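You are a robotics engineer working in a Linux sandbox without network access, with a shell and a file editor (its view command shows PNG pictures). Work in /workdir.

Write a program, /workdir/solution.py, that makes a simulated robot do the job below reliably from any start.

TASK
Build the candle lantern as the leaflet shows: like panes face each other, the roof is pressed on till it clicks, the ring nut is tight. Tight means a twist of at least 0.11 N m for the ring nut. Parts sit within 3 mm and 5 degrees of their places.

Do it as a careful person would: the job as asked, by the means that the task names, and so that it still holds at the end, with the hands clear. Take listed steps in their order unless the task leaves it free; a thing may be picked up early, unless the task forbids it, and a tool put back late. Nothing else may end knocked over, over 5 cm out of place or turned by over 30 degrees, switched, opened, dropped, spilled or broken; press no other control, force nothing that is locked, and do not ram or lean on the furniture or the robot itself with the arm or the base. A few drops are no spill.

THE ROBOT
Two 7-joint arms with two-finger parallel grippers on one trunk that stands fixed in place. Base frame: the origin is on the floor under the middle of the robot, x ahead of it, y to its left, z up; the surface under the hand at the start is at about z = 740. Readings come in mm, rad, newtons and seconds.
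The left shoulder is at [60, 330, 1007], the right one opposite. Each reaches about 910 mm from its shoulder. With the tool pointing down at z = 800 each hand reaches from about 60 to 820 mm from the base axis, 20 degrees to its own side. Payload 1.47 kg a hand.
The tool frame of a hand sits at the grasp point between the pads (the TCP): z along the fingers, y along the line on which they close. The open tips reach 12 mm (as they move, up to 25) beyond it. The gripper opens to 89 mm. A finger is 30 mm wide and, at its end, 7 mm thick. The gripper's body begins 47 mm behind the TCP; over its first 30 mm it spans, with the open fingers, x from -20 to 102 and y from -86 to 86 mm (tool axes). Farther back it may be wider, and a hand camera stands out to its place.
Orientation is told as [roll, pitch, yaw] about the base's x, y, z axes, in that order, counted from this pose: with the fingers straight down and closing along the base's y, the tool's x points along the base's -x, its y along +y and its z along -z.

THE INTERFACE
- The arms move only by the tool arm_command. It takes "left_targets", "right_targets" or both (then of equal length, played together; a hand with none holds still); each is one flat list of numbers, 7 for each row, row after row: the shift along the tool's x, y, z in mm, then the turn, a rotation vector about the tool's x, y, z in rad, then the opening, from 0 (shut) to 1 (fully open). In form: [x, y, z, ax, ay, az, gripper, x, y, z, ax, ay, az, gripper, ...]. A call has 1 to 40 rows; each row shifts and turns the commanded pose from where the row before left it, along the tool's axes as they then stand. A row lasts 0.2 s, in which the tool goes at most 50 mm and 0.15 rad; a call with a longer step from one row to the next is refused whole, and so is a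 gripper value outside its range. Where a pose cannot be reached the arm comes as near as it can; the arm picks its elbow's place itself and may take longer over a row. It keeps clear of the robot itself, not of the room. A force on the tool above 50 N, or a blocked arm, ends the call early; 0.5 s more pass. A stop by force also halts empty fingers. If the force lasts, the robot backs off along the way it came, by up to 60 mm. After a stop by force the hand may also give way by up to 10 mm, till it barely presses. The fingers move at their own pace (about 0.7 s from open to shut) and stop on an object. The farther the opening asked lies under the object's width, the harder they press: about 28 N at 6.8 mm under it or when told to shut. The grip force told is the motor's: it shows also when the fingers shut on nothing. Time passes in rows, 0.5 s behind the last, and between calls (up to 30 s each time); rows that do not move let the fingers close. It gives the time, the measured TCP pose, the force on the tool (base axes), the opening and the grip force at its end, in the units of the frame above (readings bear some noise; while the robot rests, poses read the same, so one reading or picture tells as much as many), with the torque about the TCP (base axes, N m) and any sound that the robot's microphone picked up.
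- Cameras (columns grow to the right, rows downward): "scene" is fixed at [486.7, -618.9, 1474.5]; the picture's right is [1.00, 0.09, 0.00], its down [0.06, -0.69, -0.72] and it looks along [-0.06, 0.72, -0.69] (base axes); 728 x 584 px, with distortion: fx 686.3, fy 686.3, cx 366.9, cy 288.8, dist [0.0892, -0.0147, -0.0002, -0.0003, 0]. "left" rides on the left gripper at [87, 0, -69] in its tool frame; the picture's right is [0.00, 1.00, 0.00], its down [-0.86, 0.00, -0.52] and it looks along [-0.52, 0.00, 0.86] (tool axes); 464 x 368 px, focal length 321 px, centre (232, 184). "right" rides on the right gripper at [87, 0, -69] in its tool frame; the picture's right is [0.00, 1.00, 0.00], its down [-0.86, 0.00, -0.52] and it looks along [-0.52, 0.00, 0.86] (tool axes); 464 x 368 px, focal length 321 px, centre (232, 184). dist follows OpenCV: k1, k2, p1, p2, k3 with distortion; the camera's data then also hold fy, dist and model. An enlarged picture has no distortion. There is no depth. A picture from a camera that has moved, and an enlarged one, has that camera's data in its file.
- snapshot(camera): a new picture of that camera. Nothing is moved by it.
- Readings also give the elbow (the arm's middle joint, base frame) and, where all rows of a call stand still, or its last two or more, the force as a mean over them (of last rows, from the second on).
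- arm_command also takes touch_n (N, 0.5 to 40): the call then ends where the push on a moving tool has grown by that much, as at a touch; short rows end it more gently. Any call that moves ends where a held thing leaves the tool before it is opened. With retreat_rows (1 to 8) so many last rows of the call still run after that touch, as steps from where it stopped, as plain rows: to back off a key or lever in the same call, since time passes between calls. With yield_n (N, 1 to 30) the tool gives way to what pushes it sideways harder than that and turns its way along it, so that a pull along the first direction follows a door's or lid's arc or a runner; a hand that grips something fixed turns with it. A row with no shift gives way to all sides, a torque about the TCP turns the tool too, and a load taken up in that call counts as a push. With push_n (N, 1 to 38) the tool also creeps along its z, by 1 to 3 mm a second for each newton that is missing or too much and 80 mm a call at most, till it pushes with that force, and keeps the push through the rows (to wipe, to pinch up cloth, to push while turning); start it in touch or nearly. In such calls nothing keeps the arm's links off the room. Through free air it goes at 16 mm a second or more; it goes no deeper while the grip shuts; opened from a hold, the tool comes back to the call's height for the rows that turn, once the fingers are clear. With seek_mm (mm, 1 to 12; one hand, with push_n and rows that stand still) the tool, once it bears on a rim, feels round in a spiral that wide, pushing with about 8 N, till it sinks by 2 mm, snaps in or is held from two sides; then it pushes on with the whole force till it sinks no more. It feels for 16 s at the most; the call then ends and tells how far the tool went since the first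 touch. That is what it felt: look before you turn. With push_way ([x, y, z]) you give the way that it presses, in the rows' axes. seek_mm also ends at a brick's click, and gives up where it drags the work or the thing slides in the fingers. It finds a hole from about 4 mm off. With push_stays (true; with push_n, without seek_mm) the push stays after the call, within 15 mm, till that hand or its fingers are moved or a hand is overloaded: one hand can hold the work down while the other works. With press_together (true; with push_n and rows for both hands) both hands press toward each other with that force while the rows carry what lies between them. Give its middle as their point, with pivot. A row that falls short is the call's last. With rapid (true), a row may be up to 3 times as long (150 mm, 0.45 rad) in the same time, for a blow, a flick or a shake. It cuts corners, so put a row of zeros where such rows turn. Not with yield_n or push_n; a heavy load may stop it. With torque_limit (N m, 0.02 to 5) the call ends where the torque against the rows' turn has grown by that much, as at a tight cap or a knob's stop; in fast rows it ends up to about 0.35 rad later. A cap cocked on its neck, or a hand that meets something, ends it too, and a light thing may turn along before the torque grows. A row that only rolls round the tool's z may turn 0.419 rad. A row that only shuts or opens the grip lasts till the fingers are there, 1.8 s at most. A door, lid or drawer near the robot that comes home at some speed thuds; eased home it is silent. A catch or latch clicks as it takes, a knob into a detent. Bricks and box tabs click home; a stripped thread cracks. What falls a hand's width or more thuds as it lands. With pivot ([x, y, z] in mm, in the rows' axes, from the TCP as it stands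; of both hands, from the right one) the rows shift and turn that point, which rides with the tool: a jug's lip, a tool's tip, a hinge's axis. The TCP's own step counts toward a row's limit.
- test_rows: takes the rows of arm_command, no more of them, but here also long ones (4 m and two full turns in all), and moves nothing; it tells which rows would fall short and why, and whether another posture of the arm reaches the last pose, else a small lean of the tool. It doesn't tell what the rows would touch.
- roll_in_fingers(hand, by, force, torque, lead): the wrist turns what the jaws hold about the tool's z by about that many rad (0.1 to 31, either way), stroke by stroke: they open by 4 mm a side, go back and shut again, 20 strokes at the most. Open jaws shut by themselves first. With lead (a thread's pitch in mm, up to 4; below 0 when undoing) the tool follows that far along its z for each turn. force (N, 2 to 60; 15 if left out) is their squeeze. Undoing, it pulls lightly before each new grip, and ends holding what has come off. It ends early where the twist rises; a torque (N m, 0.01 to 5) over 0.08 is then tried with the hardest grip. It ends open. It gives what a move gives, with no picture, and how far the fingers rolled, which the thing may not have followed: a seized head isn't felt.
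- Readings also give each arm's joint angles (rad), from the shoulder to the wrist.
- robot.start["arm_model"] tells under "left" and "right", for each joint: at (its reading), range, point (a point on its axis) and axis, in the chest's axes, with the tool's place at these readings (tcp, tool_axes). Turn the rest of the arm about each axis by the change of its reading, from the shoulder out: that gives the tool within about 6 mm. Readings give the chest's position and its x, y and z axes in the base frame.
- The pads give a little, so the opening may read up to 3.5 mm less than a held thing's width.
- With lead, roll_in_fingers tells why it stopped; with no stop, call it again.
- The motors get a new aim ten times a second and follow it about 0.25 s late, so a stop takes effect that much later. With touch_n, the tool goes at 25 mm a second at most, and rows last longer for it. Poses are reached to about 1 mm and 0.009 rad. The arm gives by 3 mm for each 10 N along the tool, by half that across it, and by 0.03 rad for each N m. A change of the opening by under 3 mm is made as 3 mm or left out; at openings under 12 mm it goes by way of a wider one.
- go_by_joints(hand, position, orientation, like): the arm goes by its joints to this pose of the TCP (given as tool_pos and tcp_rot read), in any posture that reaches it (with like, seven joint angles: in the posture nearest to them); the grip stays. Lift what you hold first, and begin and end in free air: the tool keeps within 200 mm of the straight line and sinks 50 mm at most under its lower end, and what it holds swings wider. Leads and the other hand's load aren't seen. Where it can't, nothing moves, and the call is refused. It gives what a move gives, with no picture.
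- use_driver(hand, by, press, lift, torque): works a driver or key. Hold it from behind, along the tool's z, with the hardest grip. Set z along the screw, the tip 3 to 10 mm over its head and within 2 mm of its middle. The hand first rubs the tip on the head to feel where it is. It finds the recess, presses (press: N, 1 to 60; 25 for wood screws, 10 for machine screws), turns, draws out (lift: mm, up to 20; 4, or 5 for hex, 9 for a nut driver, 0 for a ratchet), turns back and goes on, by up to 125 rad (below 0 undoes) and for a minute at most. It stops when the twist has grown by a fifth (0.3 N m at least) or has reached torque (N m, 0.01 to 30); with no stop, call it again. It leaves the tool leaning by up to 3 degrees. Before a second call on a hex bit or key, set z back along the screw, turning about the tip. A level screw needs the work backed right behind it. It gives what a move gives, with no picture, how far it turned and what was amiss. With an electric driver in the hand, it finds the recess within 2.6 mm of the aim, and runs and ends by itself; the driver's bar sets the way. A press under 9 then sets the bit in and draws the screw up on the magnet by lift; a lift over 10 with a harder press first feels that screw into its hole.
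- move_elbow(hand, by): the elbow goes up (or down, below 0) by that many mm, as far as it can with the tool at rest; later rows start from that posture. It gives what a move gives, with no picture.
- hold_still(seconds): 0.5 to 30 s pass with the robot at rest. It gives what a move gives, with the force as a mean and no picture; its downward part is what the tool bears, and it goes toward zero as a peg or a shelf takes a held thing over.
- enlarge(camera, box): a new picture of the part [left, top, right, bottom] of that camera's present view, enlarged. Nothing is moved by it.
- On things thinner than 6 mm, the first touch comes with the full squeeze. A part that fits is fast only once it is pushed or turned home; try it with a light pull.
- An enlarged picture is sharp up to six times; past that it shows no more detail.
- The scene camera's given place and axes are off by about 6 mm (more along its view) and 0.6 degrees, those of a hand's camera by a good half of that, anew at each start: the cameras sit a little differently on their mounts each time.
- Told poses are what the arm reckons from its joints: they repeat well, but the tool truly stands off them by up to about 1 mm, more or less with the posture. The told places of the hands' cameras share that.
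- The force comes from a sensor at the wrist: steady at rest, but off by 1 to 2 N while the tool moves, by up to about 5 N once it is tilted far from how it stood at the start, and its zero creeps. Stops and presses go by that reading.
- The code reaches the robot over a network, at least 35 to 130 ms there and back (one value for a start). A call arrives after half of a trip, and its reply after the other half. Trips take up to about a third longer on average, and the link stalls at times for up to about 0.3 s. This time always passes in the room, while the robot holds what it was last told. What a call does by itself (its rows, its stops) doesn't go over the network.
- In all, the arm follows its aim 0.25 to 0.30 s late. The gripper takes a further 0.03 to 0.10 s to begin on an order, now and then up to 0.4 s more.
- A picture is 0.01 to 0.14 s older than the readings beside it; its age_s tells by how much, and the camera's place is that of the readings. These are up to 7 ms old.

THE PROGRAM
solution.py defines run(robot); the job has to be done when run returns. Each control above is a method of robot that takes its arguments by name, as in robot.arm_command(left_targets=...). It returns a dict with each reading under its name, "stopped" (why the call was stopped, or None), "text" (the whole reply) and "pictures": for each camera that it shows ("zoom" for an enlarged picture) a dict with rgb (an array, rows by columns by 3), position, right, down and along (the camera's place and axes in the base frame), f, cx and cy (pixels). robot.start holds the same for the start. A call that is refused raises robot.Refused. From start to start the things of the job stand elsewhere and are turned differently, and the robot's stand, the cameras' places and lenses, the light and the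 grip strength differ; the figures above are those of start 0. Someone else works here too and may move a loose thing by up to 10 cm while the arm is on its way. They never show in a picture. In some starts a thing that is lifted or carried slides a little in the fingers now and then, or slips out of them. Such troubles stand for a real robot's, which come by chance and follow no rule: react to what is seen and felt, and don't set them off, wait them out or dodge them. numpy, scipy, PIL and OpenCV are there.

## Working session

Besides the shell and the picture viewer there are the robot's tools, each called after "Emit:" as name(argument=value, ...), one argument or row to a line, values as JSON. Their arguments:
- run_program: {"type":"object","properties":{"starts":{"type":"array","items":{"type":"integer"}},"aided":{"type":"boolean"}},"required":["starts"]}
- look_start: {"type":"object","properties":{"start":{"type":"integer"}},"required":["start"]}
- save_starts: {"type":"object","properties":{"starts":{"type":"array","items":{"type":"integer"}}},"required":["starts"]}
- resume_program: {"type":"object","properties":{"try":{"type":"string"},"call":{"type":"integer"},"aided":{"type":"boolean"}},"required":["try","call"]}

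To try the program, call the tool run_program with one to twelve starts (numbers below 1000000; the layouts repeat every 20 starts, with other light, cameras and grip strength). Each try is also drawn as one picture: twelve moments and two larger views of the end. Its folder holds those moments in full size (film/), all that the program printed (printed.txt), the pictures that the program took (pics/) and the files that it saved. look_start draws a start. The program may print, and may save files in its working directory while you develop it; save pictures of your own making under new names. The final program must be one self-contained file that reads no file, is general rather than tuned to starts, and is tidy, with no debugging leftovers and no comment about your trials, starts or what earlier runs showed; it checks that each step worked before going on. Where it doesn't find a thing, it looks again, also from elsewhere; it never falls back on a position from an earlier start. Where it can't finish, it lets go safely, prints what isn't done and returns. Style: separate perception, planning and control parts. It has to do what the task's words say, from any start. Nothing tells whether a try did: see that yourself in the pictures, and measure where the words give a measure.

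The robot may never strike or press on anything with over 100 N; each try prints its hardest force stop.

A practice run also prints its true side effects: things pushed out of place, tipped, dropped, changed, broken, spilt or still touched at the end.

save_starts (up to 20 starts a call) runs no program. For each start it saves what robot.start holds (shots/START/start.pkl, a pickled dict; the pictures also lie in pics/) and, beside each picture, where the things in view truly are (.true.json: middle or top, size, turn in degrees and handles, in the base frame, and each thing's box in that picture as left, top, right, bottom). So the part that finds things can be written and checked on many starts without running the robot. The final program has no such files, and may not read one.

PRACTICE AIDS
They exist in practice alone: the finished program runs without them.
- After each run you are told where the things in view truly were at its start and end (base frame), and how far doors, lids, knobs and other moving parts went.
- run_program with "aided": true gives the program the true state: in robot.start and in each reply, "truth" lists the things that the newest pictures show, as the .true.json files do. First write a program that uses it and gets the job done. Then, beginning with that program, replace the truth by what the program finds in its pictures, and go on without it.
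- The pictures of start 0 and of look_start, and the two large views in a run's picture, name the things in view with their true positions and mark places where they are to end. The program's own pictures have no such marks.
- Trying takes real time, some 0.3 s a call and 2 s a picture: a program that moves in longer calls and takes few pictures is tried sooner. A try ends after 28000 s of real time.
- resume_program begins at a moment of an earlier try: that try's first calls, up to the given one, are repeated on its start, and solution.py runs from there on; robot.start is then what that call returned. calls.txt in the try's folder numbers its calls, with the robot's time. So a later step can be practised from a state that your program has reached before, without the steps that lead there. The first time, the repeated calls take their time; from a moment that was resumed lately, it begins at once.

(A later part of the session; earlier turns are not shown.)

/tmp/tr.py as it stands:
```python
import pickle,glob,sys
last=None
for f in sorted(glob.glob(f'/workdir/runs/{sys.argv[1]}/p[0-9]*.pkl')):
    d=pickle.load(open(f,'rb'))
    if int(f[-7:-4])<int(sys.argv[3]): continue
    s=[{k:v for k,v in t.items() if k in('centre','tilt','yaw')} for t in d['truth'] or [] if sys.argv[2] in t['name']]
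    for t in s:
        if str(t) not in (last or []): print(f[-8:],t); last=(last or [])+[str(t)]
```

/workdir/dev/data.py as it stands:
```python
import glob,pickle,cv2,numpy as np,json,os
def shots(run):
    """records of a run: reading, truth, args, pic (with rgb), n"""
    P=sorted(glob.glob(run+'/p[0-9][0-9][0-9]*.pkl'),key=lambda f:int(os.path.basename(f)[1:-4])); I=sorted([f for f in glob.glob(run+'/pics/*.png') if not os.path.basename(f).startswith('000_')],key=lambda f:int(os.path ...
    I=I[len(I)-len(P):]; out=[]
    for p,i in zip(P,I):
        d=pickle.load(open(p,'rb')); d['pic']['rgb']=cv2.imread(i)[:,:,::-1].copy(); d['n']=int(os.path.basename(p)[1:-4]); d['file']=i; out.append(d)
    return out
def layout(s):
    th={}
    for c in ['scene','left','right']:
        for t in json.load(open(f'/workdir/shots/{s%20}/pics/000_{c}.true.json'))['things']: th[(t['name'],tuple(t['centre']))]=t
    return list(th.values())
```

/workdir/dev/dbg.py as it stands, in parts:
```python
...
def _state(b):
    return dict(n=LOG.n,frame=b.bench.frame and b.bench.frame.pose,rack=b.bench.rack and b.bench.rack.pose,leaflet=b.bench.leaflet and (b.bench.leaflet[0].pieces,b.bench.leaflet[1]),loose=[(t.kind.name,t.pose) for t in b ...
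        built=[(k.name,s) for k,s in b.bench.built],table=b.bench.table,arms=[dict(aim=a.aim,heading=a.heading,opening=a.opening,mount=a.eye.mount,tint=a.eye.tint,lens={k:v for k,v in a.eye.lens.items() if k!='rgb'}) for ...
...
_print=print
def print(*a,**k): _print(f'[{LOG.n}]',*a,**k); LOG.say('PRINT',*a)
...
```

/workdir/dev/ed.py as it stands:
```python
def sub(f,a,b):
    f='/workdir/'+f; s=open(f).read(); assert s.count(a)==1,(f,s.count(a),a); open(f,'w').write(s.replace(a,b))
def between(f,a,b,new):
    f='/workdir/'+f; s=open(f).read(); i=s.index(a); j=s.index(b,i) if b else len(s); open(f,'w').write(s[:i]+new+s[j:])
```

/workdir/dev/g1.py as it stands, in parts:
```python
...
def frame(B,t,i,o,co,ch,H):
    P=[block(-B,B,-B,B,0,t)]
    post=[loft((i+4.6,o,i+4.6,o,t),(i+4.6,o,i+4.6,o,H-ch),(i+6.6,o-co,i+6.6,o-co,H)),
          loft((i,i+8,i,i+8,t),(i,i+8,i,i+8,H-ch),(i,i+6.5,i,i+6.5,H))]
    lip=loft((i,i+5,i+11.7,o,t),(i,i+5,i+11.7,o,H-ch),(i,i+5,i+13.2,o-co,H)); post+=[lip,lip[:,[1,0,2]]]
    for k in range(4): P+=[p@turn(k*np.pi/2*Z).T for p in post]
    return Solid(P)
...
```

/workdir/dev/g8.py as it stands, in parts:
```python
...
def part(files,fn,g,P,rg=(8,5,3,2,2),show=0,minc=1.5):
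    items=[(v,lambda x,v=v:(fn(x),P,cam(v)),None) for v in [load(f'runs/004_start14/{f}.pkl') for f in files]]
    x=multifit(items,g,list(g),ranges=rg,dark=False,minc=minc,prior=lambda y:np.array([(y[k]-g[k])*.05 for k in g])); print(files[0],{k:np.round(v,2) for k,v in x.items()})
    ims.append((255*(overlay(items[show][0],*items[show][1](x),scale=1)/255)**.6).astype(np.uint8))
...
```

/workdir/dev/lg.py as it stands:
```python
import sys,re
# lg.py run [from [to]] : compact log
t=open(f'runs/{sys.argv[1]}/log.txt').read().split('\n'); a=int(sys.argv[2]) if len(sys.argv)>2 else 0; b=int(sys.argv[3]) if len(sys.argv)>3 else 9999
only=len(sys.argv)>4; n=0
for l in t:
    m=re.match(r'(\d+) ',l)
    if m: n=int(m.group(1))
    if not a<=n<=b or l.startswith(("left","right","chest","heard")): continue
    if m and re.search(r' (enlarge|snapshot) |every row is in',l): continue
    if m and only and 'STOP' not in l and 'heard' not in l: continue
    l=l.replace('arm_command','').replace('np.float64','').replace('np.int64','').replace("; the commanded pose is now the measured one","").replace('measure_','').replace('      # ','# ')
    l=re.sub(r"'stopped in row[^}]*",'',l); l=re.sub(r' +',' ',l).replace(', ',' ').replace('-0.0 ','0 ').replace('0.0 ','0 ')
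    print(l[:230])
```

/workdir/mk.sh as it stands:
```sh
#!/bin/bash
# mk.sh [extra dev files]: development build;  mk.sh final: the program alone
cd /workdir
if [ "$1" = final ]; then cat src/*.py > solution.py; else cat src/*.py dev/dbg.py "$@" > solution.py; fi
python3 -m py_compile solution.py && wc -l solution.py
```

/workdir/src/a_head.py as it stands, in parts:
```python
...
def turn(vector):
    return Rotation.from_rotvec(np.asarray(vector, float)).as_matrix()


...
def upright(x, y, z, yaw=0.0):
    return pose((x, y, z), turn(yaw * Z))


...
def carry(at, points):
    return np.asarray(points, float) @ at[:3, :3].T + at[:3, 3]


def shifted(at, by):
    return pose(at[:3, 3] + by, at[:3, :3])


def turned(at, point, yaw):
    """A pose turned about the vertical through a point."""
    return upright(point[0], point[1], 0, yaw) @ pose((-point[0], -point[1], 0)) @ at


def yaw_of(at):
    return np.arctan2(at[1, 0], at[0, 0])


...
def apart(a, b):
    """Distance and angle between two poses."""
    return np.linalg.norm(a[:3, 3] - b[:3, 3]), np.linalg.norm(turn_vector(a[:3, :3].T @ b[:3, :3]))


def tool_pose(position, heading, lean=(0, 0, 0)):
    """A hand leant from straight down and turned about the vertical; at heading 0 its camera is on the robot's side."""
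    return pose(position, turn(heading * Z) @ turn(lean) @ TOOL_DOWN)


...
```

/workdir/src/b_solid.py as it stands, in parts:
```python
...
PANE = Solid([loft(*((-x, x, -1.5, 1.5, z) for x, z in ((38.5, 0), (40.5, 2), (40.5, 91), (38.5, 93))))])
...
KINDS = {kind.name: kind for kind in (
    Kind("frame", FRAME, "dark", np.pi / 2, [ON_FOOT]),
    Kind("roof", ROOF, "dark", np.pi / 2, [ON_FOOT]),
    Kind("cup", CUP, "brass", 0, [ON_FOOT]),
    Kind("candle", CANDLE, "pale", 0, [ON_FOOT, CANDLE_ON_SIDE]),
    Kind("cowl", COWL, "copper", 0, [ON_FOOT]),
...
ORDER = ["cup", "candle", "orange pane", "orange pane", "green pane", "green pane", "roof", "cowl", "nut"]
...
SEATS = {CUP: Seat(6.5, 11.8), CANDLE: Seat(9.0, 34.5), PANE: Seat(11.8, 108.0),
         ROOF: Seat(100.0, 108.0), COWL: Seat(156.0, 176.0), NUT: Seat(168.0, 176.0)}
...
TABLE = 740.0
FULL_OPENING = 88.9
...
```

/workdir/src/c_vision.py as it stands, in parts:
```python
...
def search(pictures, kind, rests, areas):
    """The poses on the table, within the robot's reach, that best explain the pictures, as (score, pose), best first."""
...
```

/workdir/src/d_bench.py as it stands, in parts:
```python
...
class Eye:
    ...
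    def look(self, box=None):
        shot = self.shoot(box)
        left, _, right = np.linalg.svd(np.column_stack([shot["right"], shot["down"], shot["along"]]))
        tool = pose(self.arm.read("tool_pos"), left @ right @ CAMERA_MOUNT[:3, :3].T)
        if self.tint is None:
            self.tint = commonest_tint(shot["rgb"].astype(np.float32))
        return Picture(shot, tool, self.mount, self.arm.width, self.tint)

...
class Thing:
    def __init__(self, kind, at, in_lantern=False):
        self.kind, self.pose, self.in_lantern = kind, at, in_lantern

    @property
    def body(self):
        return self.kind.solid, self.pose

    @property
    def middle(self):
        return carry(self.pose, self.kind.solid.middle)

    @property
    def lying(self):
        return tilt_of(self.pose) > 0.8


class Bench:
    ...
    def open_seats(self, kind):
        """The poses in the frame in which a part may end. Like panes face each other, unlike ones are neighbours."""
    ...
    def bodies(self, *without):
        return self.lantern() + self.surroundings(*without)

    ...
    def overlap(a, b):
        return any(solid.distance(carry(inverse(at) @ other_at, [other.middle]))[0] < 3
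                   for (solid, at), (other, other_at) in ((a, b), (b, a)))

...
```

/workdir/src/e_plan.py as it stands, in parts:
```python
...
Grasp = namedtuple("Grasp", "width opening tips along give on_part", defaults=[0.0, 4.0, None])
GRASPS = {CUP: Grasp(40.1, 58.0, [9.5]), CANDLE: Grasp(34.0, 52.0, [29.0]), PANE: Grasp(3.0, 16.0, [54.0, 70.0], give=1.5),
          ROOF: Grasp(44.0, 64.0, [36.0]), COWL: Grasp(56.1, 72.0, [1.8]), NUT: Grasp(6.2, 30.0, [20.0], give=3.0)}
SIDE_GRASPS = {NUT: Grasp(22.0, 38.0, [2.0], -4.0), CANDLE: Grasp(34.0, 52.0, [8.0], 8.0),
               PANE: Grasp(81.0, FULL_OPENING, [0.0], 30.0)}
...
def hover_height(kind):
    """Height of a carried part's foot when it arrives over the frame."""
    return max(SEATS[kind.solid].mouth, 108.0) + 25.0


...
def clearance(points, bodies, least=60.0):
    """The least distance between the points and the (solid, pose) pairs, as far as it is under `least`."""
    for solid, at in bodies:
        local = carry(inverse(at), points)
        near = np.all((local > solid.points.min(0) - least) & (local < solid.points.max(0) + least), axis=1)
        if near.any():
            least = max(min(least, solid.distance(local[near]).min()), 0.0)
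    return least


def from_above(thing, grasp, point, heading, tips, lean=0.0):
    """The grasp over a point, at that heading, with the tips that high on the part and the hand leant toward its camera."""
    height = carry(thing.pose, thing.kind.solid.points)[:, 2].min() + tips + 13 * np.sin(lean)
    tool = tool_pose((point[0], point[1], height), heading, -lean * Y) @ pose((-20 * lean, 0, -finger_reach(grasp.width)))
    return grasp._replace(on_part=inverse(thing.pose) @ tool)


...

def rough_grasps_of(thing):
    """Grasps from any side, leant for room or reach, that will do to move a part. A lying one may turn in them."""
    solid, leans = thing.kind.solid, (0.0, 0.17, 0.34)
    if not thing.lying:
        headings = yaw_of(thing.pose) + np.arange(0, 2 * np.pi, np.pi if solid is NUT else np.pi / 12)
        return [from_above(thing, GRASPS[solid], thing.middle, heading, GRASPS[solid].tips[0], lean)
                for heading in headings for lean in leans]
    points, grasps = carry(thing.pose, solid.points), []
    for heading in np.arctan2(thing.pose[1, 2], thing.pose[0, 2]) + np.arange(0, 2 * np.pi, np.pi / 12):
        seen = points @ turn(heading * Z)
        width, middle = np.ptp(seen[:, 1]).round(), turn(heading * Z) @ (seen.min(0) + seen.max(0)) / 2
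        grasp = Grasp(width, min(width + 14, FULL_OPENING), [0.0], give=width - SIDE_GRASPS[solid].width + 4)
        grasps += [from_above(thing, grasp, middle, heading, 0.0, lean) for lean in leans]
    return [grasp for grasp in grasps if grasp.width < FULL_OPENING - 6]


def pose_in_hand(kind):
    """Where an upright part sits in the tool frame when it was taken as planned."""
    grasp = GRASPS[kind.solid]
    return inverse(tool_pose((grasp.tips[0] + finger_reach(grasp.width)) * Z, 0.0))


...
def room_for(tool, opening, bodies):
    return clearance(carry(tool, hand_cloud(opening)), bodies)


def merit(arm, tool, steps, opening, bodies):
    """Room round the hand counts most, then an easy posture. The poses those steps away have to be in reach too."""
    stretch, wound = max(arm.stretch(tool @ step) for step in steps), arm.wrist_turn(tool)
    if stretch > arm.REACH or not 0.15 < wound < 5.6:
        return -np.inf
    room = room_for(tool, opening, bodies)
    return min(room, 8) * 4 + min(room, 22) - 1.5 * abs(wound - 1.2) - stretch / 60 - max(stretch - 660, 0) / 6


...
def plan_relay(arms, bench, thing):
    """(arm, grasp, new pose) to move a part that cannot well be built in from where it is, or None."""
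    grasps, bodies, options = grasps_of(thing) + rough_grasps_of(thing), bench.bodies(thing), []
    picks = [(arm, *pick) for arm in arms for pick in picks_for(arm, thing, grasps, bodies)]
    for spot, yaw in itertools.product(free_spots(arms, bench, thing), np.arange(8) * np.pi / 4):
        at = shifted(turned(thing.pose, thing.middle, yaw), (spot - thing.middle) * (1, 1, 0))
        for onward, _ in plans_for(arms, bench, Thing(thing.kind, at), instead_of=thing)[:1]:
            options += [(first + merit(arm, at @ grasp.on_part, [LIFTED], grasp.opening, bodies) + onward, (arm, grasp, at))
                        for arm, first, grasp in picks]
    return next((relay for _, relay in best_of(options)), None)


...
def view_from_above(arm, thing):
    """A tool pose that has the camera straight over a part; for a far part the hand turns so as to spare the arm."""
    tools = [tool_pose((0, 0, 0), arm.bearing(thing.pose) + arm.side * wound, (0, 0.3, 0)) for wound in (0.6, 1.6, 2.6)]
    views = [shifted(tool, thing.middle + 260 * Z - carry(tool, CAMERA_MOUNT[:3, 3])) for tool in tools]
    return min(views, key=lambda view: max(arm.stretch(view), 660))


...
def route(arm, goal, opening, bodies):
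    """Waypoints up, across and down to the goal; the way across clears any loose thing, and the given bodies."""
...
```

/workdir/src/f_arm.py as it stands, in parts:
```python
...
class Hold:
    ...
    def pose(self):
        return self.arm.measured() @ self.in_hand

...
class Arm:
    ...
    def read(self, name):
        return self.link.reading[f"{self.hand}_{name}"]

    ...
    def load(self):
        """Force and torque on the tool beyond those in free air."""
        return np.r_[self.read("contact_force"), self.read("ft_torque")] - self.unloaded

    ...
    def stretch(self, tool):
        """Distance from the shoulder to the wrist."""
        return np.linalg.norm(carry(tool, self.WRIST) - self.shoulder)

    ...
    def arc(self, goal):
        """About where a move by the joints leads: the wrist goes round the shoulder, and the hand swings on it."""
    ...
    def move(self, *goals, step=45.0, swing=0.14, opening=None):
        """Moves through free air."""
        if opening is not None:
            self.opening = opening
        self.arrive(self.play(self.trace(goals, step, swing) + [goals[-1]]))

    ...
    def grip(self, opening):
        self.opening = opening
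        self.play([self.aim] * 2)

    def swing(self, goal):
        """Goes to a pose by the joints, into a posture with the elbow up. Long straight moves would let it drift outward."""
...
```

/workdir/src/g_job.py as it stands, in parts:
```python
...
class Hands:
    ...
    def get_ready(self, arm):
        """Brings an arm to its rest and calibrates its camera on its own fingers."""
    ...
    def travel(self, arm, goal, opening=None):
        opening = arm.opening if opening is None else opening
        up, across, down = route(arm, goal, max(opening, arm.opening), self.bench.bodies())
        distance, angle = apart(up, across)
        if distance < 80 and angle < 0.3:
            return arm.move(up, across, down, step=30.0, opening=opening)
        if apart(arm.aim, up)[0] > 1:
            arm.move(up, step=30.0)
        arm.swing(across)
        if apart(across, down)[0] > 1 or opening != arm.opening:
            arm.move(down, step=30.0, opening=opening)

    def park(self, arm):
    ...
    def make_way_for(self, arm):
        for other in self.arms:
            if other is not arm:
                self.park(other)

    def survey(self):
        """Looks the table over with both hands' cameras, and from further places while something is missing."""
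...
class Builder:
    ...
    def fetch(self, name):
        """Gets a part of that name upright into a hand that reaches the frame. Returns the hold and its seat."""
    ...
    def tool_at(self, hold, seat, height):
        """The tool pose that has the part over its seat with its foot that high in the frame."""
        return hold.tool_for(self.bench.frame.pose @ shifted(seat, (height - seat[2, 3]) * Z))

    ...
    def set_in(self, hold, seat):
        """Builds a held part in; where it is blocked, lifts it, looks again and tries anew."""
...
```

```bash
cd /workdir && python3 dev/lg.py 041_start1019 200 243 | grep -v "go_by.*1119\|go_by.*1120\|1119\.\|1120\." | sed -e 's/ q\[[^]]*\]//' | cut -c1-200; python3 /tmp/tr.py 041_start1019 nut 190
```

```text
200 271.5 go_by_joints Rx0 [339.4 -460.5 1019.7] [0.001 0.252 -0.698] F[0 -0.2 -0.3] T[0.05 0.02 -0.02] w70.0/0.1
# PLAN nut left>right wound 0.8/1.1 room 0/60
204 274.7 go_by_joints Rx0 [304.4 -157.5 934.5] [0.002 -0.337 -0.293] F[0.1 0 -0.2] T[0 0.01 -0.02] w70.0/0.1
205 276.1 Rx4 [305.1 -157.8 845.3] [0 -0.337 -0.291] F[0 0 -0.4] T[0 0 -0.02] w54.8/0
# fit thing brass q0.96 n254 d[-0.05 0.63 -0.83] r[-0. 0. -2.66] at[ 351.31 -173.03 752.77] yaw-109.2
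# fit thing brass q0.96 n254 d[ 0.75 1.2 -0.86] r[-0. 0. -2.67] at[ 351.33 -173.04 752.74] yaw-109.2
207 277.3 Rx2 [330.5 -166.5 818.3] [0.004 -0.336 -0.335] F[0.1 -0.1 -0.2] T[0.02 0.01 -0.02] w45.9/0
208 280.1 {'touch_n': 5.0} Rx11 [331.2 -166.3 768.8] [0.004 -0.336 -0.335] F[0.2 -0.1 -0.1] T[0.02 0.03 -0.02] w45.9/0.1
209 281.5 {'touch_n': 3.0} Rx12 [330.8 -166.1 767.2] [0.002 -0.336 -0.335] F[0.3 -0.4 0.4] T[0.02 0.03 -0.01] w45.9/0.7 STOP stopped in row 4 (right hand): touch
210 282.5 Rx2 [330.7 -166.3 768.2] [0.004 -0.336 -0.335] F[0.3 -0.3 -0.1] T[0.03 0.04 -0.01] w45.9/0
211 283.8 Rx2 [330.6 -166.2 768.5] [0.002 -0.336 -0.335] F[0 -0.3 1.5] T[0 0.02 -0.01] w31.7/28.0
212 285.3 Rx6 [330.3 -166.7 887.5] [0.003 -0.335 -0.335] F[0.1 -0.3 -0.5] T[0.04 0 -0.01] w12.9/0 STOP stopped in row 5 (right hand): the held thing left the tool
# PRINT Looking again as the part slipped out of the fingers.
213 286.3 Lx2 [340 460 1020.0] [0.002 0.25 0.7] F[-0.2 0.1 0.0] T[-0.03 -0.03 0.01] w18.2/0.1
214 287.2 Rx2 [330.3 -166.7 887.5] [0.002 -0.337 -0.335] F[0.2 -0.2 -0.6] T[0.01 0 -0.02] w12.9/0.1
215 288.4 Rx2 [330.3 -166.6 887.5] [0.002 -0.337 -0.335] F[0.3 -0.4 -0.4] T[0.05 0.02 -0.01] w28.1/0
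216 289.8 Rx4 [314.2 -161.3 934.3] [0.004 -0.339 -0.335] F[0.2 -0.1 -0.2] T[0.01 0.02 -0.03] w28.1/0.3
217 292.4 go_by_joints Rx0 [340.2 -460 1019.8] [-0.003 0.25 -0.7] F[0.1 0 -0.1] T[0.01 0.02 -0.02] w28.1/0
224 300.7 go_by_joints Lx0 [340.4 460.4 1020.4] [0.003 0.251 0.701] F[-0.1 0.3 0.3] T[-0.05 -0.01 0.01] w88.8/0
# fit lantern_in_place dark q0.98 n257 d[0.06 0.04 0.56] r[ 0. 0. -0.03] at[ 437.61 -158.07 740.06] yaw-2.9
231 310.3 go_by_joints Rx0 [403.1 -173.7 944.5] [0.002 0.298 -0.075] F[0.4 -0.5 0.0] T[0.08 0.06 -0.03] w88.8/0.1
232 311.3 Rx2 [403.1 -173.6 930.5] [0.002 0.298 -0.075] F[0.2 -0.6 0.0] T[0.09 0.03 -0.03] w88.8/0
# fit thing brass q0.31 n203 d[-0.35 0.16 -0.11] r[-0. 0. -1.03] at[ 337.52 -160.04 753.49] yaw22.4
# fit thing brass q0.31 n203 d[-0.35 0.16 -0.11] r[-0. 0. -1.03] at[ 337.52 -160.04 753.49] yaw22.4
# fit thing brass q0.31 n202 d[ 0.24 -0.26 0.12] r[-0. 0. -0.35] at[ 333.49 -171.24 753.72] yaw116.2
# fit thing brass q0.31 n202 d[ 0.24 -0.26 0.12] r[-0. 0. -0.35] at[ 333.49 -171.24 753.72] yaw116.2
# fit thing brass q0.33 n203 d[ 0.76 -0.31 0.07] r[-0. 0. 2.34] at[ 333.49 -171.14 753.67] yaw115.8
# fit thing brass q0.33 n203 d[ 0.76 -0.31 0.07] r[-0. 0. 2.34] at[ 333.49 -171.14 753.67] yaw115.8
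# fit thing brass q0.93 n153 d[-0.16 0.05 -0.38] r[ 0. 0. -1.52] at[ 340.79 -167.8 739.62] yaw68.5
# fit thing brass q0.93 n153 d[-0.16 0.05 -0.38] r[ 0. 0. -1.52] at[ 340.79 -167.8 739.62] yaw68.5
# fit thing brass q0.94 n154 d[-0.16 0.03 -0.37] r[0. 0. 5.07] at[ 340.79 -167.8 739.63] yaw68.5
# fit thing brass q0.94 n154 d[-0.16 0.03 -0.37] r[0. 0. 5.07] at[ 340.79 -167.8 739.63] yaw68.5
# fit thing brass q0.95 n154 d[-0.16 0.07 -0.4 ] r[ 0. -0. -8.03] at[ 340.79 -167.8 739.6 ] yaw68.5
# fit thing brass q0.95 n154 d[-0.16 0.07 -0.4 ] r[ 0. -0. -8.03] at[ 340.79 -167.8 739.6 ] yaw68.5
# SURVEY [ 438. -158. 793.] True True [('nut' 341 -168 761)]
# ===== nut cpu 10
# PLAN nut right>right wound 2.5/1.1 room 0/60
237 314.5 Rx2 [403.0 -173.7 955.0] [0.002 0.298 -0.075] F[0.4 -0.6 -0.4] T[0.09 0.09 -0.04] w88.8/0
238 317.7 go_by_joints Rx0 [340.6 -167.5 954.7] [0.004 0.004 -1.942] F[0.5 -0.2 -0.2] T[0.03 0.09 -0.01] w88.8/0
239 319.2 Rx5 [340.6 -167.4 864.4] [0.002 -0.002 -1.942] F[-0.4 -0.8 0.2] T[0.04 0.04 -0.04] w54.8/0
# fit thing brass q0.97 n182 d[ 0.02 0.02 -0.17] r[0. 0. 1.] at[ 340.78 -167.77 739.43] yaw69.5
# fit thing brass q0.97 n182 d[ 0.02 0.02 -0.17] r[0. 0. 1.] at[ 340.78 -167.77 739.43] yaw69.5
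241 320.3 Rx2 [341.0 -167.4 834.1] [-0.002 -0.003 -1.931] F[0.3 -0.3 -0.3] T[0.05 0.05 -0.01] w29.7/0.1
242 321.7 {'touch_n': 5.0} Rx11 [341.1 -167.0 825.6] [0.005 0 -1.93] F[0.2 -0.3 -0.2] T[0.05 0.03 -0.01] w29.7/0.1 STOP stopped in row 4 (right hand): touch
# PRINT Looking again as the fingers met something on their way to the nut.
243 322.7 Lx2 [340.4 459.4 1020.0] [0.003 0.251 0.701] F[-0.2 0.3 0.1] T[-0.05 -0.03 0.01] w88.8/0.1
p192.pkl {'centre': [330.0, -166.0, 748.0], 'yaw': -109.0, 'tilt': 105}
p220.pkl {'centre': [341.0, -168.0, 762.0], 'yaw': -111.0, 'tilt': 0}
```

```bash
cd /workdir && cat > dev/sl.py <<'EOF'
import glob,re,pickle,sys,os,numpy as np
for run in sorted(glob.glob('runs/0*')):
    if not any(run[5:].startswith(a) for a in sys.argv[1:]) or not os.path.exists(run+'/log.txt'): continue
    L=open(run+'/log.txt').read().split('\n'); part=None; last=''
    for l in L:
        if '=====' in l: part=l.split('=====')[1].split('cpu')[0].strip()
        if l[:1].isdigit(): last=l
        if 'PRINT Looking' in l and 'slipped' in l:
            n=int(last.split()[0]); m=re.search(r'(go_by_joints|arm_command).*? [LR]x(\d+) \[(.*?)\]',last); at=np.array(m[3].split(','),float); row=re.search(r'row (\d+)',last)
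            seen={}
            for f in sorted(glob.glob(run+'/p[0-9]*.pkl')):
                if n<int(f[-7:-4])<n+22:
                    for t in pickle.load(open(f,'rb'))['truth'] or []:
                        if part.split()[0] in t['name']: seen[tuple(t['centre'])]=t
            t=min(seen.values(),key=lambda t:np.linalg.norm((t['centre']-at)[:2])) if seen else None
            print(run[5:],n,part,m[1][:5],f"row {row and row[1]}/{m[2]}",at.round(0),'->',t and (t['centre'],t['tilt']))
EOF
python3 dev/sl.py 021 023 029 034 037 038 041
```

```text
021_start13 125 green pane arm_c row 5/18 [523.  82. 947.] -> ([524.0, 82.0, 793.0], 0)
023_start12 159 candle arm_c row 6/6 [403. 310. 925.] -> ([411.0, 302.0, 767.0], 0)
023_start13 148 green pane arm_c row 5/6 [523. 133. 925.] -> ([524.0, 135.0, 792.0], 0)
023_start16 35 cup arm_c row 5/6 [ 405. -162.  886.] -> ([384.0, -194.0, 754.0], 0)
029_start28 98 orange pane arm_c row 5/6 [524. 336. 924.] -> ([525.0, 336.0, 792.0], 0)
029_start28 184 roof arm_c row 5/6 [606. -66. 913.] -> ([605.0, -64.0, 778.0], 0)
029_start29 160 roof arm_c row 5/6 [517. -38. 918.] -> ([518.0, -38.0, 778.0], 0)
029_start29 189 roof arm_c row 5/6 [519. -38. 913.] -> ([521.0, -38.0, 778.0], 0)
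029_start34 138 green pane arm_c row 5/6 [474. 182. 932.] -> ([474.0, 184.0, 793.0], 3)
029_start34 265 nut arm_c row 5/7 [ 379. -123.  890.] -> ([343.0, -108.0, 748.0], 105)
029_start38 40 cup arm_c row 4/7 [389. -58. 850.] -> ([388.0, -58.0, 760.0], 0)
029_start39 121 green pane arm_c row 5/6 [426.  82. 924.] -> ([423.0, 82.0, 792.0], 0)
029_start39 167 green pane arm_c row 5/6 [426. 134. 930.] -> ([424.0, 134.0, 792.0], 0)
034_start54 239 nut arm_c row 6/7 [ 370. -141.  938.] -> ([331.0, -128.0, 748.0], 105)
034_start55 36 cup arm_c row 6/6 [350.  26. 906.] -> ([353.0, 4.0, 754.0], 0)
037_start63 221 green pane arm_c row 5/6 [524.  82. 946.] -> ([516.0, 82.0, 800.0], 13)
037_start63 248 green pane arm_c row 5/6 [509.  81. 939.] -> ([524.0, 84.0, 793.0], 2)
037_start63 380 cowl go_by row None/0 [469. -67. 968.] -> ([464.0, -79.0, 746.0], 0)
037_start63 408 cowl arm_c row 5/6 [462. -79. 885.] -> ([466.0, -75.0, 746.0], 0)
037_start63 487 nut arm_c row 5/7 [ 521. -332.  874.] -> ([521.0, -328.0, 748.0], 105)
038_start1002 245 nut arm_c row 5/9 [396. 106. 879.] -> ([393.0, 99.0, 748.0], 105)
041_start1012 186 green pane arm_c row 6/10 [581. 226. 949.] -> ([573.0, 280.0, 767.0], 90)
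041_start1013 160 roof go_by row None/0 [ 582. -213.  931.] -> ([569.0, -250.0, 778.0], 0)
041_start1016 120 green pane arm_c row 5/6 [474.  83. 938.] -> ([474.0, 83.0, 792.0], 0)
041_start1018 141 green pane arm_c row 5/6 [424. 132. 937.] -> ([424.0, 130.0, 793.0], 4)
041_start1019 212 nut arm_c row 5/6 [ 330. -167.  888.] -> ([341.0, -168.0, 762.0], 0)
041_start51 81 orange pane arm_c row 5/6 [423. 238. 943.] -> ([424.0, 237.0, 793.0], 2)
041_start63 111 orange pane arm_c row 5/6 [524. 239. 944.] -> ([524.0, 238.0, 792.0], 0)
```

```bash
cd /workdir && cat > /tmp/ed5.py <<'EOF'
exec(open('/workdir/dev/ed.py').read())
sub('src/e_plan.py','''    """The least distance between the points and the (solid, pose) pairs, as far as it is under `least`."""''',
 '''    """The least distance between the points and the (solid, pose) pairs, if under `least`; negative where they overlap."""''')
sub('src/e_plan.py','''least = max(min(least, solid.distance(local[near]).min()), 0.0)''','''least = min(least, solid.distance(local[near]).min())''')
sub('src/e_plan.py','''    room = room_for(tool, opening, bodies)
    return min(room, 8) * 4 + min(room, 22) - 1.5''','''    room = np.interp(room_for(tool, opening, bodies), (-15, 0, 3, 8, 22), (-120, -25, 15, 40, 54))
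    return room - 1.5''')
between('src/e_plan.py','def rough_grasps_of','def pose_in_hand','''def rough_grasps_of(thing):
    """Grasps from any side, leant for room or reach, that will do to move a part. It may turn in them."""
    usual = (SIDE_GRASPS if thing.lying else GRASPS)[thing.kind.solid]
    tips = 0.0 if thing.lying else usual.tips[0]
    points, grasps = carry(thing.pose, thing.kind.solid.points), []
    points = points[points[:, 2] >= points[:, 2].min() + tips]
    for heading in yaw_of(thing.pose) + np.arange(0, 2 * np.pi, np.pi / 12):
        seen = points @ turn(heading * Z)
        width, middle = np.ptp(seen[:, 1]).round(), turn(heading * Z) @ (seen.min(0) + seen.max(0)) / 2
        grasp = Grasp(width, min(width + 15, FULL_OPENING), [tips], give=width - usual.width + 4)
        grasps += [from_above(thing, grasp, middle, heading, tips, lean) for lean in (0.0, 0.17, 0.34)]
    return [grasp for grasp in grasps if grasp.width < FULL_OPENING - 6]


''')
sub('src/e_plan.py','''        at = shifted(turned(thing.pose, thing.middle, yaw), (spot - thing.middle) * (1, 1, 0))
''','''        at = shifted(turned(thing.pose, thing.middle, yaw), (*(spot - thing.middle)[:2], TABLE - thing.lowest))
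''')
sub('src/e_plan.py','''    height = carry(thing.pose, thing.kind.solid.points)[:, 2].min() + tips + 13 * np.sin(lean)
''','''    height = thing.lowest + tips + 13 * np.sin(lean)
''')
sub('src/d_bench.py','''    @property
    def lying(self):''','''    @property
    def lowest(self):
        return carry(self.pose, self.kind.solid.points)[:, 2].min()

    @property
    def lying(self):''')
sub('src/e_plan.py','points[:, 2] >= points[:, 2].min() + tips]','points[:, 2] >= thing.lowest + tips]')
between('src/g_job.py','''        distance, angle = apart(up, across)''','''        arm.swing(across)''','''        if apart(arm.aim, up)[0] > 1:
            arm.move(up, step=30.0)
        distance, angle = apart(up, across)
        if distance < 80 and angle < 0.3:
            return arm.move(across, down, step=30.0, opening=opening)
''')
EOF
python3 /tmp/ed5.py; cat dev/p1.py dev/p2.py
```

```text
# offline: plans for all layouts from the true places
import json,pickle,time,types
exec(''.join(open(f'/workdir/src/{f}.py').read() for f in ('a_head','b_solid','c_vision','d_bench','e_plan','f_arm','g_job')))
exec(open('/workdir/dev/data.py').read())
def bench_of(s):
    b=Bench(); L=layout(s); seen=set()
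    extra={}
    for t in L:
        n=t['name']; c=np.array(t['centre']); y=np.radians(t['yaw']); k=next((k for k in KINDS if k.split()[0] in n),None)
        if 'leaflet' in n: b.leaflet=(Solid([loft((-215,215,0,193,0),(-215,215,131,137,266))]),upright(*(c[:2]-68*np.array([np.cos(y+np.pi/2),np.sin(y+np.pi/2)])),TABLE,y))
        elif k=='frame': b.frame=Thing(KINDS[k],upright(c[0],c[1],TABLE,y))
        elif k=='nut': b.loose.append(Thing(KINDS[k],upright(c[0],c[1],TABLE,y)@pose(-carry(NUT_ON_SIDE,NUT.middle)*(1,1,0))@NUT_ON_SIDE))
        elif k: b.loose.append(Thing(KINDS[k],upright(c[0],c[1],TABLE+(6 if 'pane' in k else 0),y)))
    P=[t.middle for t in b.loose if t.kind.solid is PANE]; m=np.mean(P,0); b.rack=Thing(KINDS['rack'],upright(m[0],m[1],TABLE))
    b.table=np.vstack([carry(t.pose,t.kind.solid.points)[:,:2] for t in b.loose+[b.frame,b.rack]])
    return b
def arms_of(s):
    r=types.SimpleNamespace(start=pickle.load(open(f'/workdir/shots/{s}/start.pkl','rb'))); l=Link(r); return [Arm(l,h) for h in HANDS]
if __name__=='__main__':
  for k in ('cup','candle','orange pane','roof'):
    kind=KINDS[k]; b=Bench(); seat=seats_of(kind,b,None)[0]; tool=seat@inverse(pose_in_hand(kind)); pts=carry(tool,hand_cloud(GRASPS[kind.solid].width+15))
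    others=[(Solid([p]),np.eye(4)) for p in FRAME.pieces]+([(CUP,pose(6.5*Z))] if k!='cup' else [])+([(CANDLE,pose(9*Z))] if k not in('cup','candle') else [])+([(PANE,upright(x,y,11.8,a)) for x,y,a in((46,0,np.pi/2),(-46,0,np.pi/2),(0,-46,0))] if 'pane' in k else [])
    print(k,'room in frame',round(clearance(pts,others),1))
  for s in range(20):
    b=bench_of(s); arms=arms_of(s); out=[]
    for name in ORDER:
        th=b.loose_ones(name)
        if not th: out.append('?'); b.built.append((KINDS[name],np.eye(4))); continue
        P=sorted((e for t in th for e in plans_for(arms,b,t)),key=lambda e:-e[0])
        if not P: out.append('RELAY' if plan_relay(arms,b,th[0]) else 'NONE'); b.loose.remove(th[0]); b.built.append((KINDS[name],seats_of(KINDS[name],b,arms[0])[0])); continue
        p=P[0][1]; g=p.thing.pose@p.grasp.on_part; pl=b.frame.pose@p.seat@inverse(pose_in_hand(p.thing.kind))
        out.append(f"{p.picker.hand[0]}{p.picker.wrist_turn(g):.0f}>{p.builder.wrist_turn(pl):.0f}:{p.room:.0f}/{room_for(pl,GRASPS[p.thing.kind.solid].opening,b.surroundings(p.thing)):.0f}"+('^' if 'pane' in name and g[2,3]>835 else ''))
        if p.room<5 and 'pane' not in name:
            a,gr,at=plan_relay(arms,b,p.thing); out.append(f"[{a.hand} w{gr.width} lean {(p.thing.pose@gr.on_part)[2,0]:.2f} room {room_for(p.thing.pose@gr.on_part,gr.opening,b.bodies(p.thing)):.0f} to {at[:2,3].round()}]")
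        b.loose.remove(p.thing); b.built.append((p.thing.kind,p.seat))
    print(s,*out)
# offline: each part moved by up to 10 cm; is there a plan or a relay?
exec(open('/workdir/dev/p1.py').read().split("if __name__")[0])
import sys
rng=np.random.default_rng(1); from collections import Counter; C=Counter()
for s in range(20):
    b=bench_of(s); arms=arms_of(s)
    for name in ORDER:
        th=b.loose_ones(name)
        if not th: b.built.append((KINDS[name],np.eye(4))); continue
        t=th[0]; home=t.pose.copy()
        if t.kind.solid is not PANE:
          for k in range(14):
            a=rng.uniform(0,6.28); t.pose=shifted(turned(home,carry(home,t.kind.solid.middle),rng.uniform(-.5,.5)),rng.uniform(50,100)*np.array([np.cos(a),np.sin(a),0]))
            if clearance(carry(t.pose,t.kind.solid.points),b.bodies(t))<8: continue
            P=plans_for(arms,b,t)
            if P and P[0][1].room>=5: C[name,'direct']+=1; continue
            r=plan_relay(arms,b,t)
            if r is None: C[name,'NONE']+=1; print(s,name,t.middle.round(),'none',bool(P)); continue
            a,gr,at=r; room=room_for(t.pose@gr.on_part,gr.opening,b.bodies(t)); room2=room_for(at@gr.on_part,gr.opening,b.bodies(t)); on=plans_for(arms,b,Thing(t.kind,at),instead_of=t)[0][1].room
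            ok=min(room,room2)>1 and on>=5; C[name,'relay' if ok else 'TIGHT']+=1
            if not ok: print(s,name,t.middle.round(),f'direct {P[0][1].room if P else -1:.0f} pick {room:.0f} put {room2:.0f} onward {on:.0f}')
        t.pose=home; P=sorted((e for t in th for e in plans_for(arms,b,t)),key=lambda e:-e[0])
        b.loose.remove(P[0][1].thing if P else t); b.built.append((t.kind,P[0][1].seat if P else seats_of(t.kind,b,arms[0])[0]))
print(sorted(C.items()))
```

```bash
cd /workdir && (python3 dev/p1.py > /tmp/p1.txt 2>&1 &) ; timeout 560 python3 dev/p2.py > /tmp/p2.txt 2>&1; cat /tmp/p1.txt | cut -c1-230; cat /tmp/p2.txt | tail -32
```

```text
cup room in frame 6.3
candle room in frame 6.4
orange pane room in frame 12.9
roof room in frame 30.4
0 l2>1:10/43 l1>1:25/47 l0>1:8/30 l3>1:36/60 l0>3:8/60 l0>3:16/52 l2>1:37/60 r1>2:28/60 r1>5:60/60
1 l0>1:14/60 r1>2:25/60 l0>1:8/60 r1>3:8/60 r1>2:8/60 r1>2:36/60 r2>2:44/60 r1>2:41/60 r1>5:27/60
2 l4>2:14/51 l1>2:60/59 l3>2:8/60 l3>2:8/60 l0>3:8/60 l0>0:36/60 r1>1:60/60 l1>2:14/60 r5>5:27/60
3 l3>2:14/54 r1>1:54/37 l0>2:8/60 l0>2:8/60 l0>0:8/18 r1>1:6/60 r2>1:37/60 r1>2:55/60 r0>5:60/60
4 r1>1:33/23 l1>2:59/43 l0>2:8/41 l3>2:36/60 l0>0:8/60 l0>3:10/41 r1>1:60/60 r1>1:60/60 l2>1:-4/60 [left w45.0 lean -0.33 room 25 to [311. 118.]]
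5 l1>1:41/40 l3>1:30/40 l3>0:8/38 l3>1:8/60 l0>2:8/60 l0>2:29/60 r1>1:38/60 r1>1:28/60 r1>5:60/60
6 l1>1:13/36 l2>1:14/38 l0>2:8/60 l0>2:8/60 l1>1:8/41 l0>1:36/60 r2>1:50/60 r1>1:60/60 l6>1:60/60
7 l1>2:26/32 l1>2:52/41 l3>2:8/38 l3>2:8/60 l3>0:8/60 l0>3:4/41^ l1>2:55/60 l1>2:17/60 r4>5:60/60
8 l0>0:24/43 l1>0:23/55 l3>2:8/60 l3>2:8/60 l0>0:8/48 l3>1:36/60 r1>1:37/60 l1>2:50/60 r0>5:33/60
9 l5>2:11/23 l0>2:18/41 l3>2:8/44 l3>2:8/42 l3>1:8/60 l0>0:3/41^ l1>0:58/60 l1>2:50/60 r2>5:60/60
10 r1>1:37/48 r3>1:25/53 l0>1:8/52 l0>1:8/60 r1>2:8/60 r1>2:36/60 r2>1:60/60 r5>2:6/60 r3>5:60/60
11 l1>1:14/22 l2>1:13/24 l0>1:8/60 l0>1:8/14 l0>2:8/60 l1>2:15/58^ r2>1:60/60 r1>2:28/60 l4>1:60/60
12 l3>2:26/22 l1>2:55/39 l3>2:8/41 l3>2:8/45 l3>0:8/60 l0>0:3/41^ RELAY l1>2:44/60 r1>5:60/60
13 l1>1:60/25 l1>1:60/27 l0>2:8/60 l0>2:8/59 l0>1:8/41 l0>1:36/60 r2>0:60/60 r1>2:22/60 r5>5:60/60
14 l1>1:20/54 l2>1:23/60 l3>1:8/45 l3>1:8/59 l0>2:8/60 l0>2:36/60 r1>1:60/60 l1>1:7/60 l4>1:-8/60 [right w45.0 lean 0.00 room 16 to [ 337. -141.]]
15 l1>2:37/40 l0>2:7/43 l3>2:8/51 l3>2:8/60 l0>0:8/57 l0>0:9/41^ l2>2:38/60 l1>2:60/60 l2>1:60/60
16 r1>0:51/20 l1>1:9/22 l0>3:8/60 l0>2:8/50 l1>1:8/40 l0>1:36/60 r1>2:48/60 r1>2:32/60 l2>1:60/60
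17 l0>1:17/31 l1>1:31/34 l3>1:8/60 l3>1:8/17 l0>3:8/60 l0>3:15/41^ r1>2:60/60 r1>2:60/60 l2>1:-6/60 [left w45.0 lean -0.33 room 19 to [340.   6.]]
18 l1>1:31/60 l0>1:27/60 l0>1:8/60 l3>1:36/60 l0>3:8/60 l0>2:36/60 r0>1:60/60 l2>1:15/60 r1>5:-1/60 [left w43.0 lean -0.00 room 15 to [321. 163.]]
19 l1>1:26/60 r1>0:60/60 l0>1:8/60 r1>0:8/60 r1>2:8/36 r1>2:36/60 r2>0:60/60 r2>2:27/60 l1>1:-19/60 [right w34.0 lean -0.33 room 28 to [259.   9.]]
9 cup [439. 385. 754.] direct -0 pick 1 put 24 onward 23
[(('candle', 'direct'), 203), (('candle', 'relay'), 1), (('cowl', 'direct'), 197), (('cowl', 'relay'), 24), (('cup', 'TIGHT'), 1), (('cup', 'direct'), 188), (('cup', 'relay'), 5), (('nut', 'direct'), 215), (('nut', 'relay'), 41), (('roof', 'direct'), 205), (('roof', 'relay'), 14)]
```

```bash
cd /workdir && cat > dev/e35.py <<'EOF'
# panes are let go beside their slot or on the way; pictures only
def _run(robot):
    b=Builder(robot); H=b.hands; B=b.bench
    for arm in H.arms: H.get_ready(arm)
    H.survey(); rng=np.random.default_rng(int(abs(B.frame.pose[0,3]*1000)))
    B.built+=[(KINDS[n],upright(0,0,SEATS[KINDS[n].solid].home)) for n in ORDER[:2]]
    for name in ('orange pane','green pane'):
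        second=rng.random()<.5
        if second: b.set_in(*b.fetch(name))
        hold,seat=b.fetch(name); arm=hold.arm; near=rng.random()<.5
        if near: arm.move(shifted(arm.aim,48*Z),step=20.); arm.move(shifted(arm.aim,[rng.uniform(-3,3),rng.choice([-1,1])*rng.uniform(3,8),0]))
        else:
            goal=b.tool_at(hold,seat,hover_height(hold.kind)); up,across,down=route(arm,goal,16.,B.bodies()); arm.move(up,step=30.)
            P=arm.arc(across); H.travel(arm,shifted(p:=P[rng.integers(2,20)],(up[2,3]-p[2,3])*Z)); arm.move(shifted(arm.aim,-20*Z))
        arm.hold=None; arm.grip(12.); arm.grip(12.); arm.move(shifted(arm.aim,90*Z))
        _pk.dump(_state(b),open(f'drop{LOG.n:04d}.pk','wb')); T={}
        for views in H.VIEWS:
            for a in H.arms:
                H.make_way_for(a)
                for x,y,z,heading,lean,opening in views:
                    H.travel(a,tool_pose((x,a.side*y,z),a.side*heading,(0,lean,0)),opening); a.eye.look()
                    T.update({tuple(t['centre']):t for t in LOG.truth if name.split()[0] in t['name']})
        odd=[t for t in T.values() if t['tilt']>0.5 or abs(t['centre'][2]-792)>2 and abs(t['centre'][2]-798)>1]
        _print(name[0],'2nd' if second else '1st','near' if near else 'way',[((np.array(t['centre'])-B.rack.pose[:3,3]).round().tolist(),t['yaw'],t['tilt']) for t in odd])
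        for t in odd[:1]:
            th=Thing(KINDS[name],pose(np.array(t['centre'])-PANE.middle)); a=min(H.arms,key=lambda a:a.stretch(th.pose)); H.make_way_for(a); H.travel(a,view_from_above(a,th),FULL_OPENING); a.eye.look()
        B.built.append((hold.kind,seat))
        if name[0]=='o' and not second: B.built.append((hold.kind,B.open_seats(hold.kind)[0]))
EOF
./mk.sh dev/e35.py
```

```text
1935 solution.py
```

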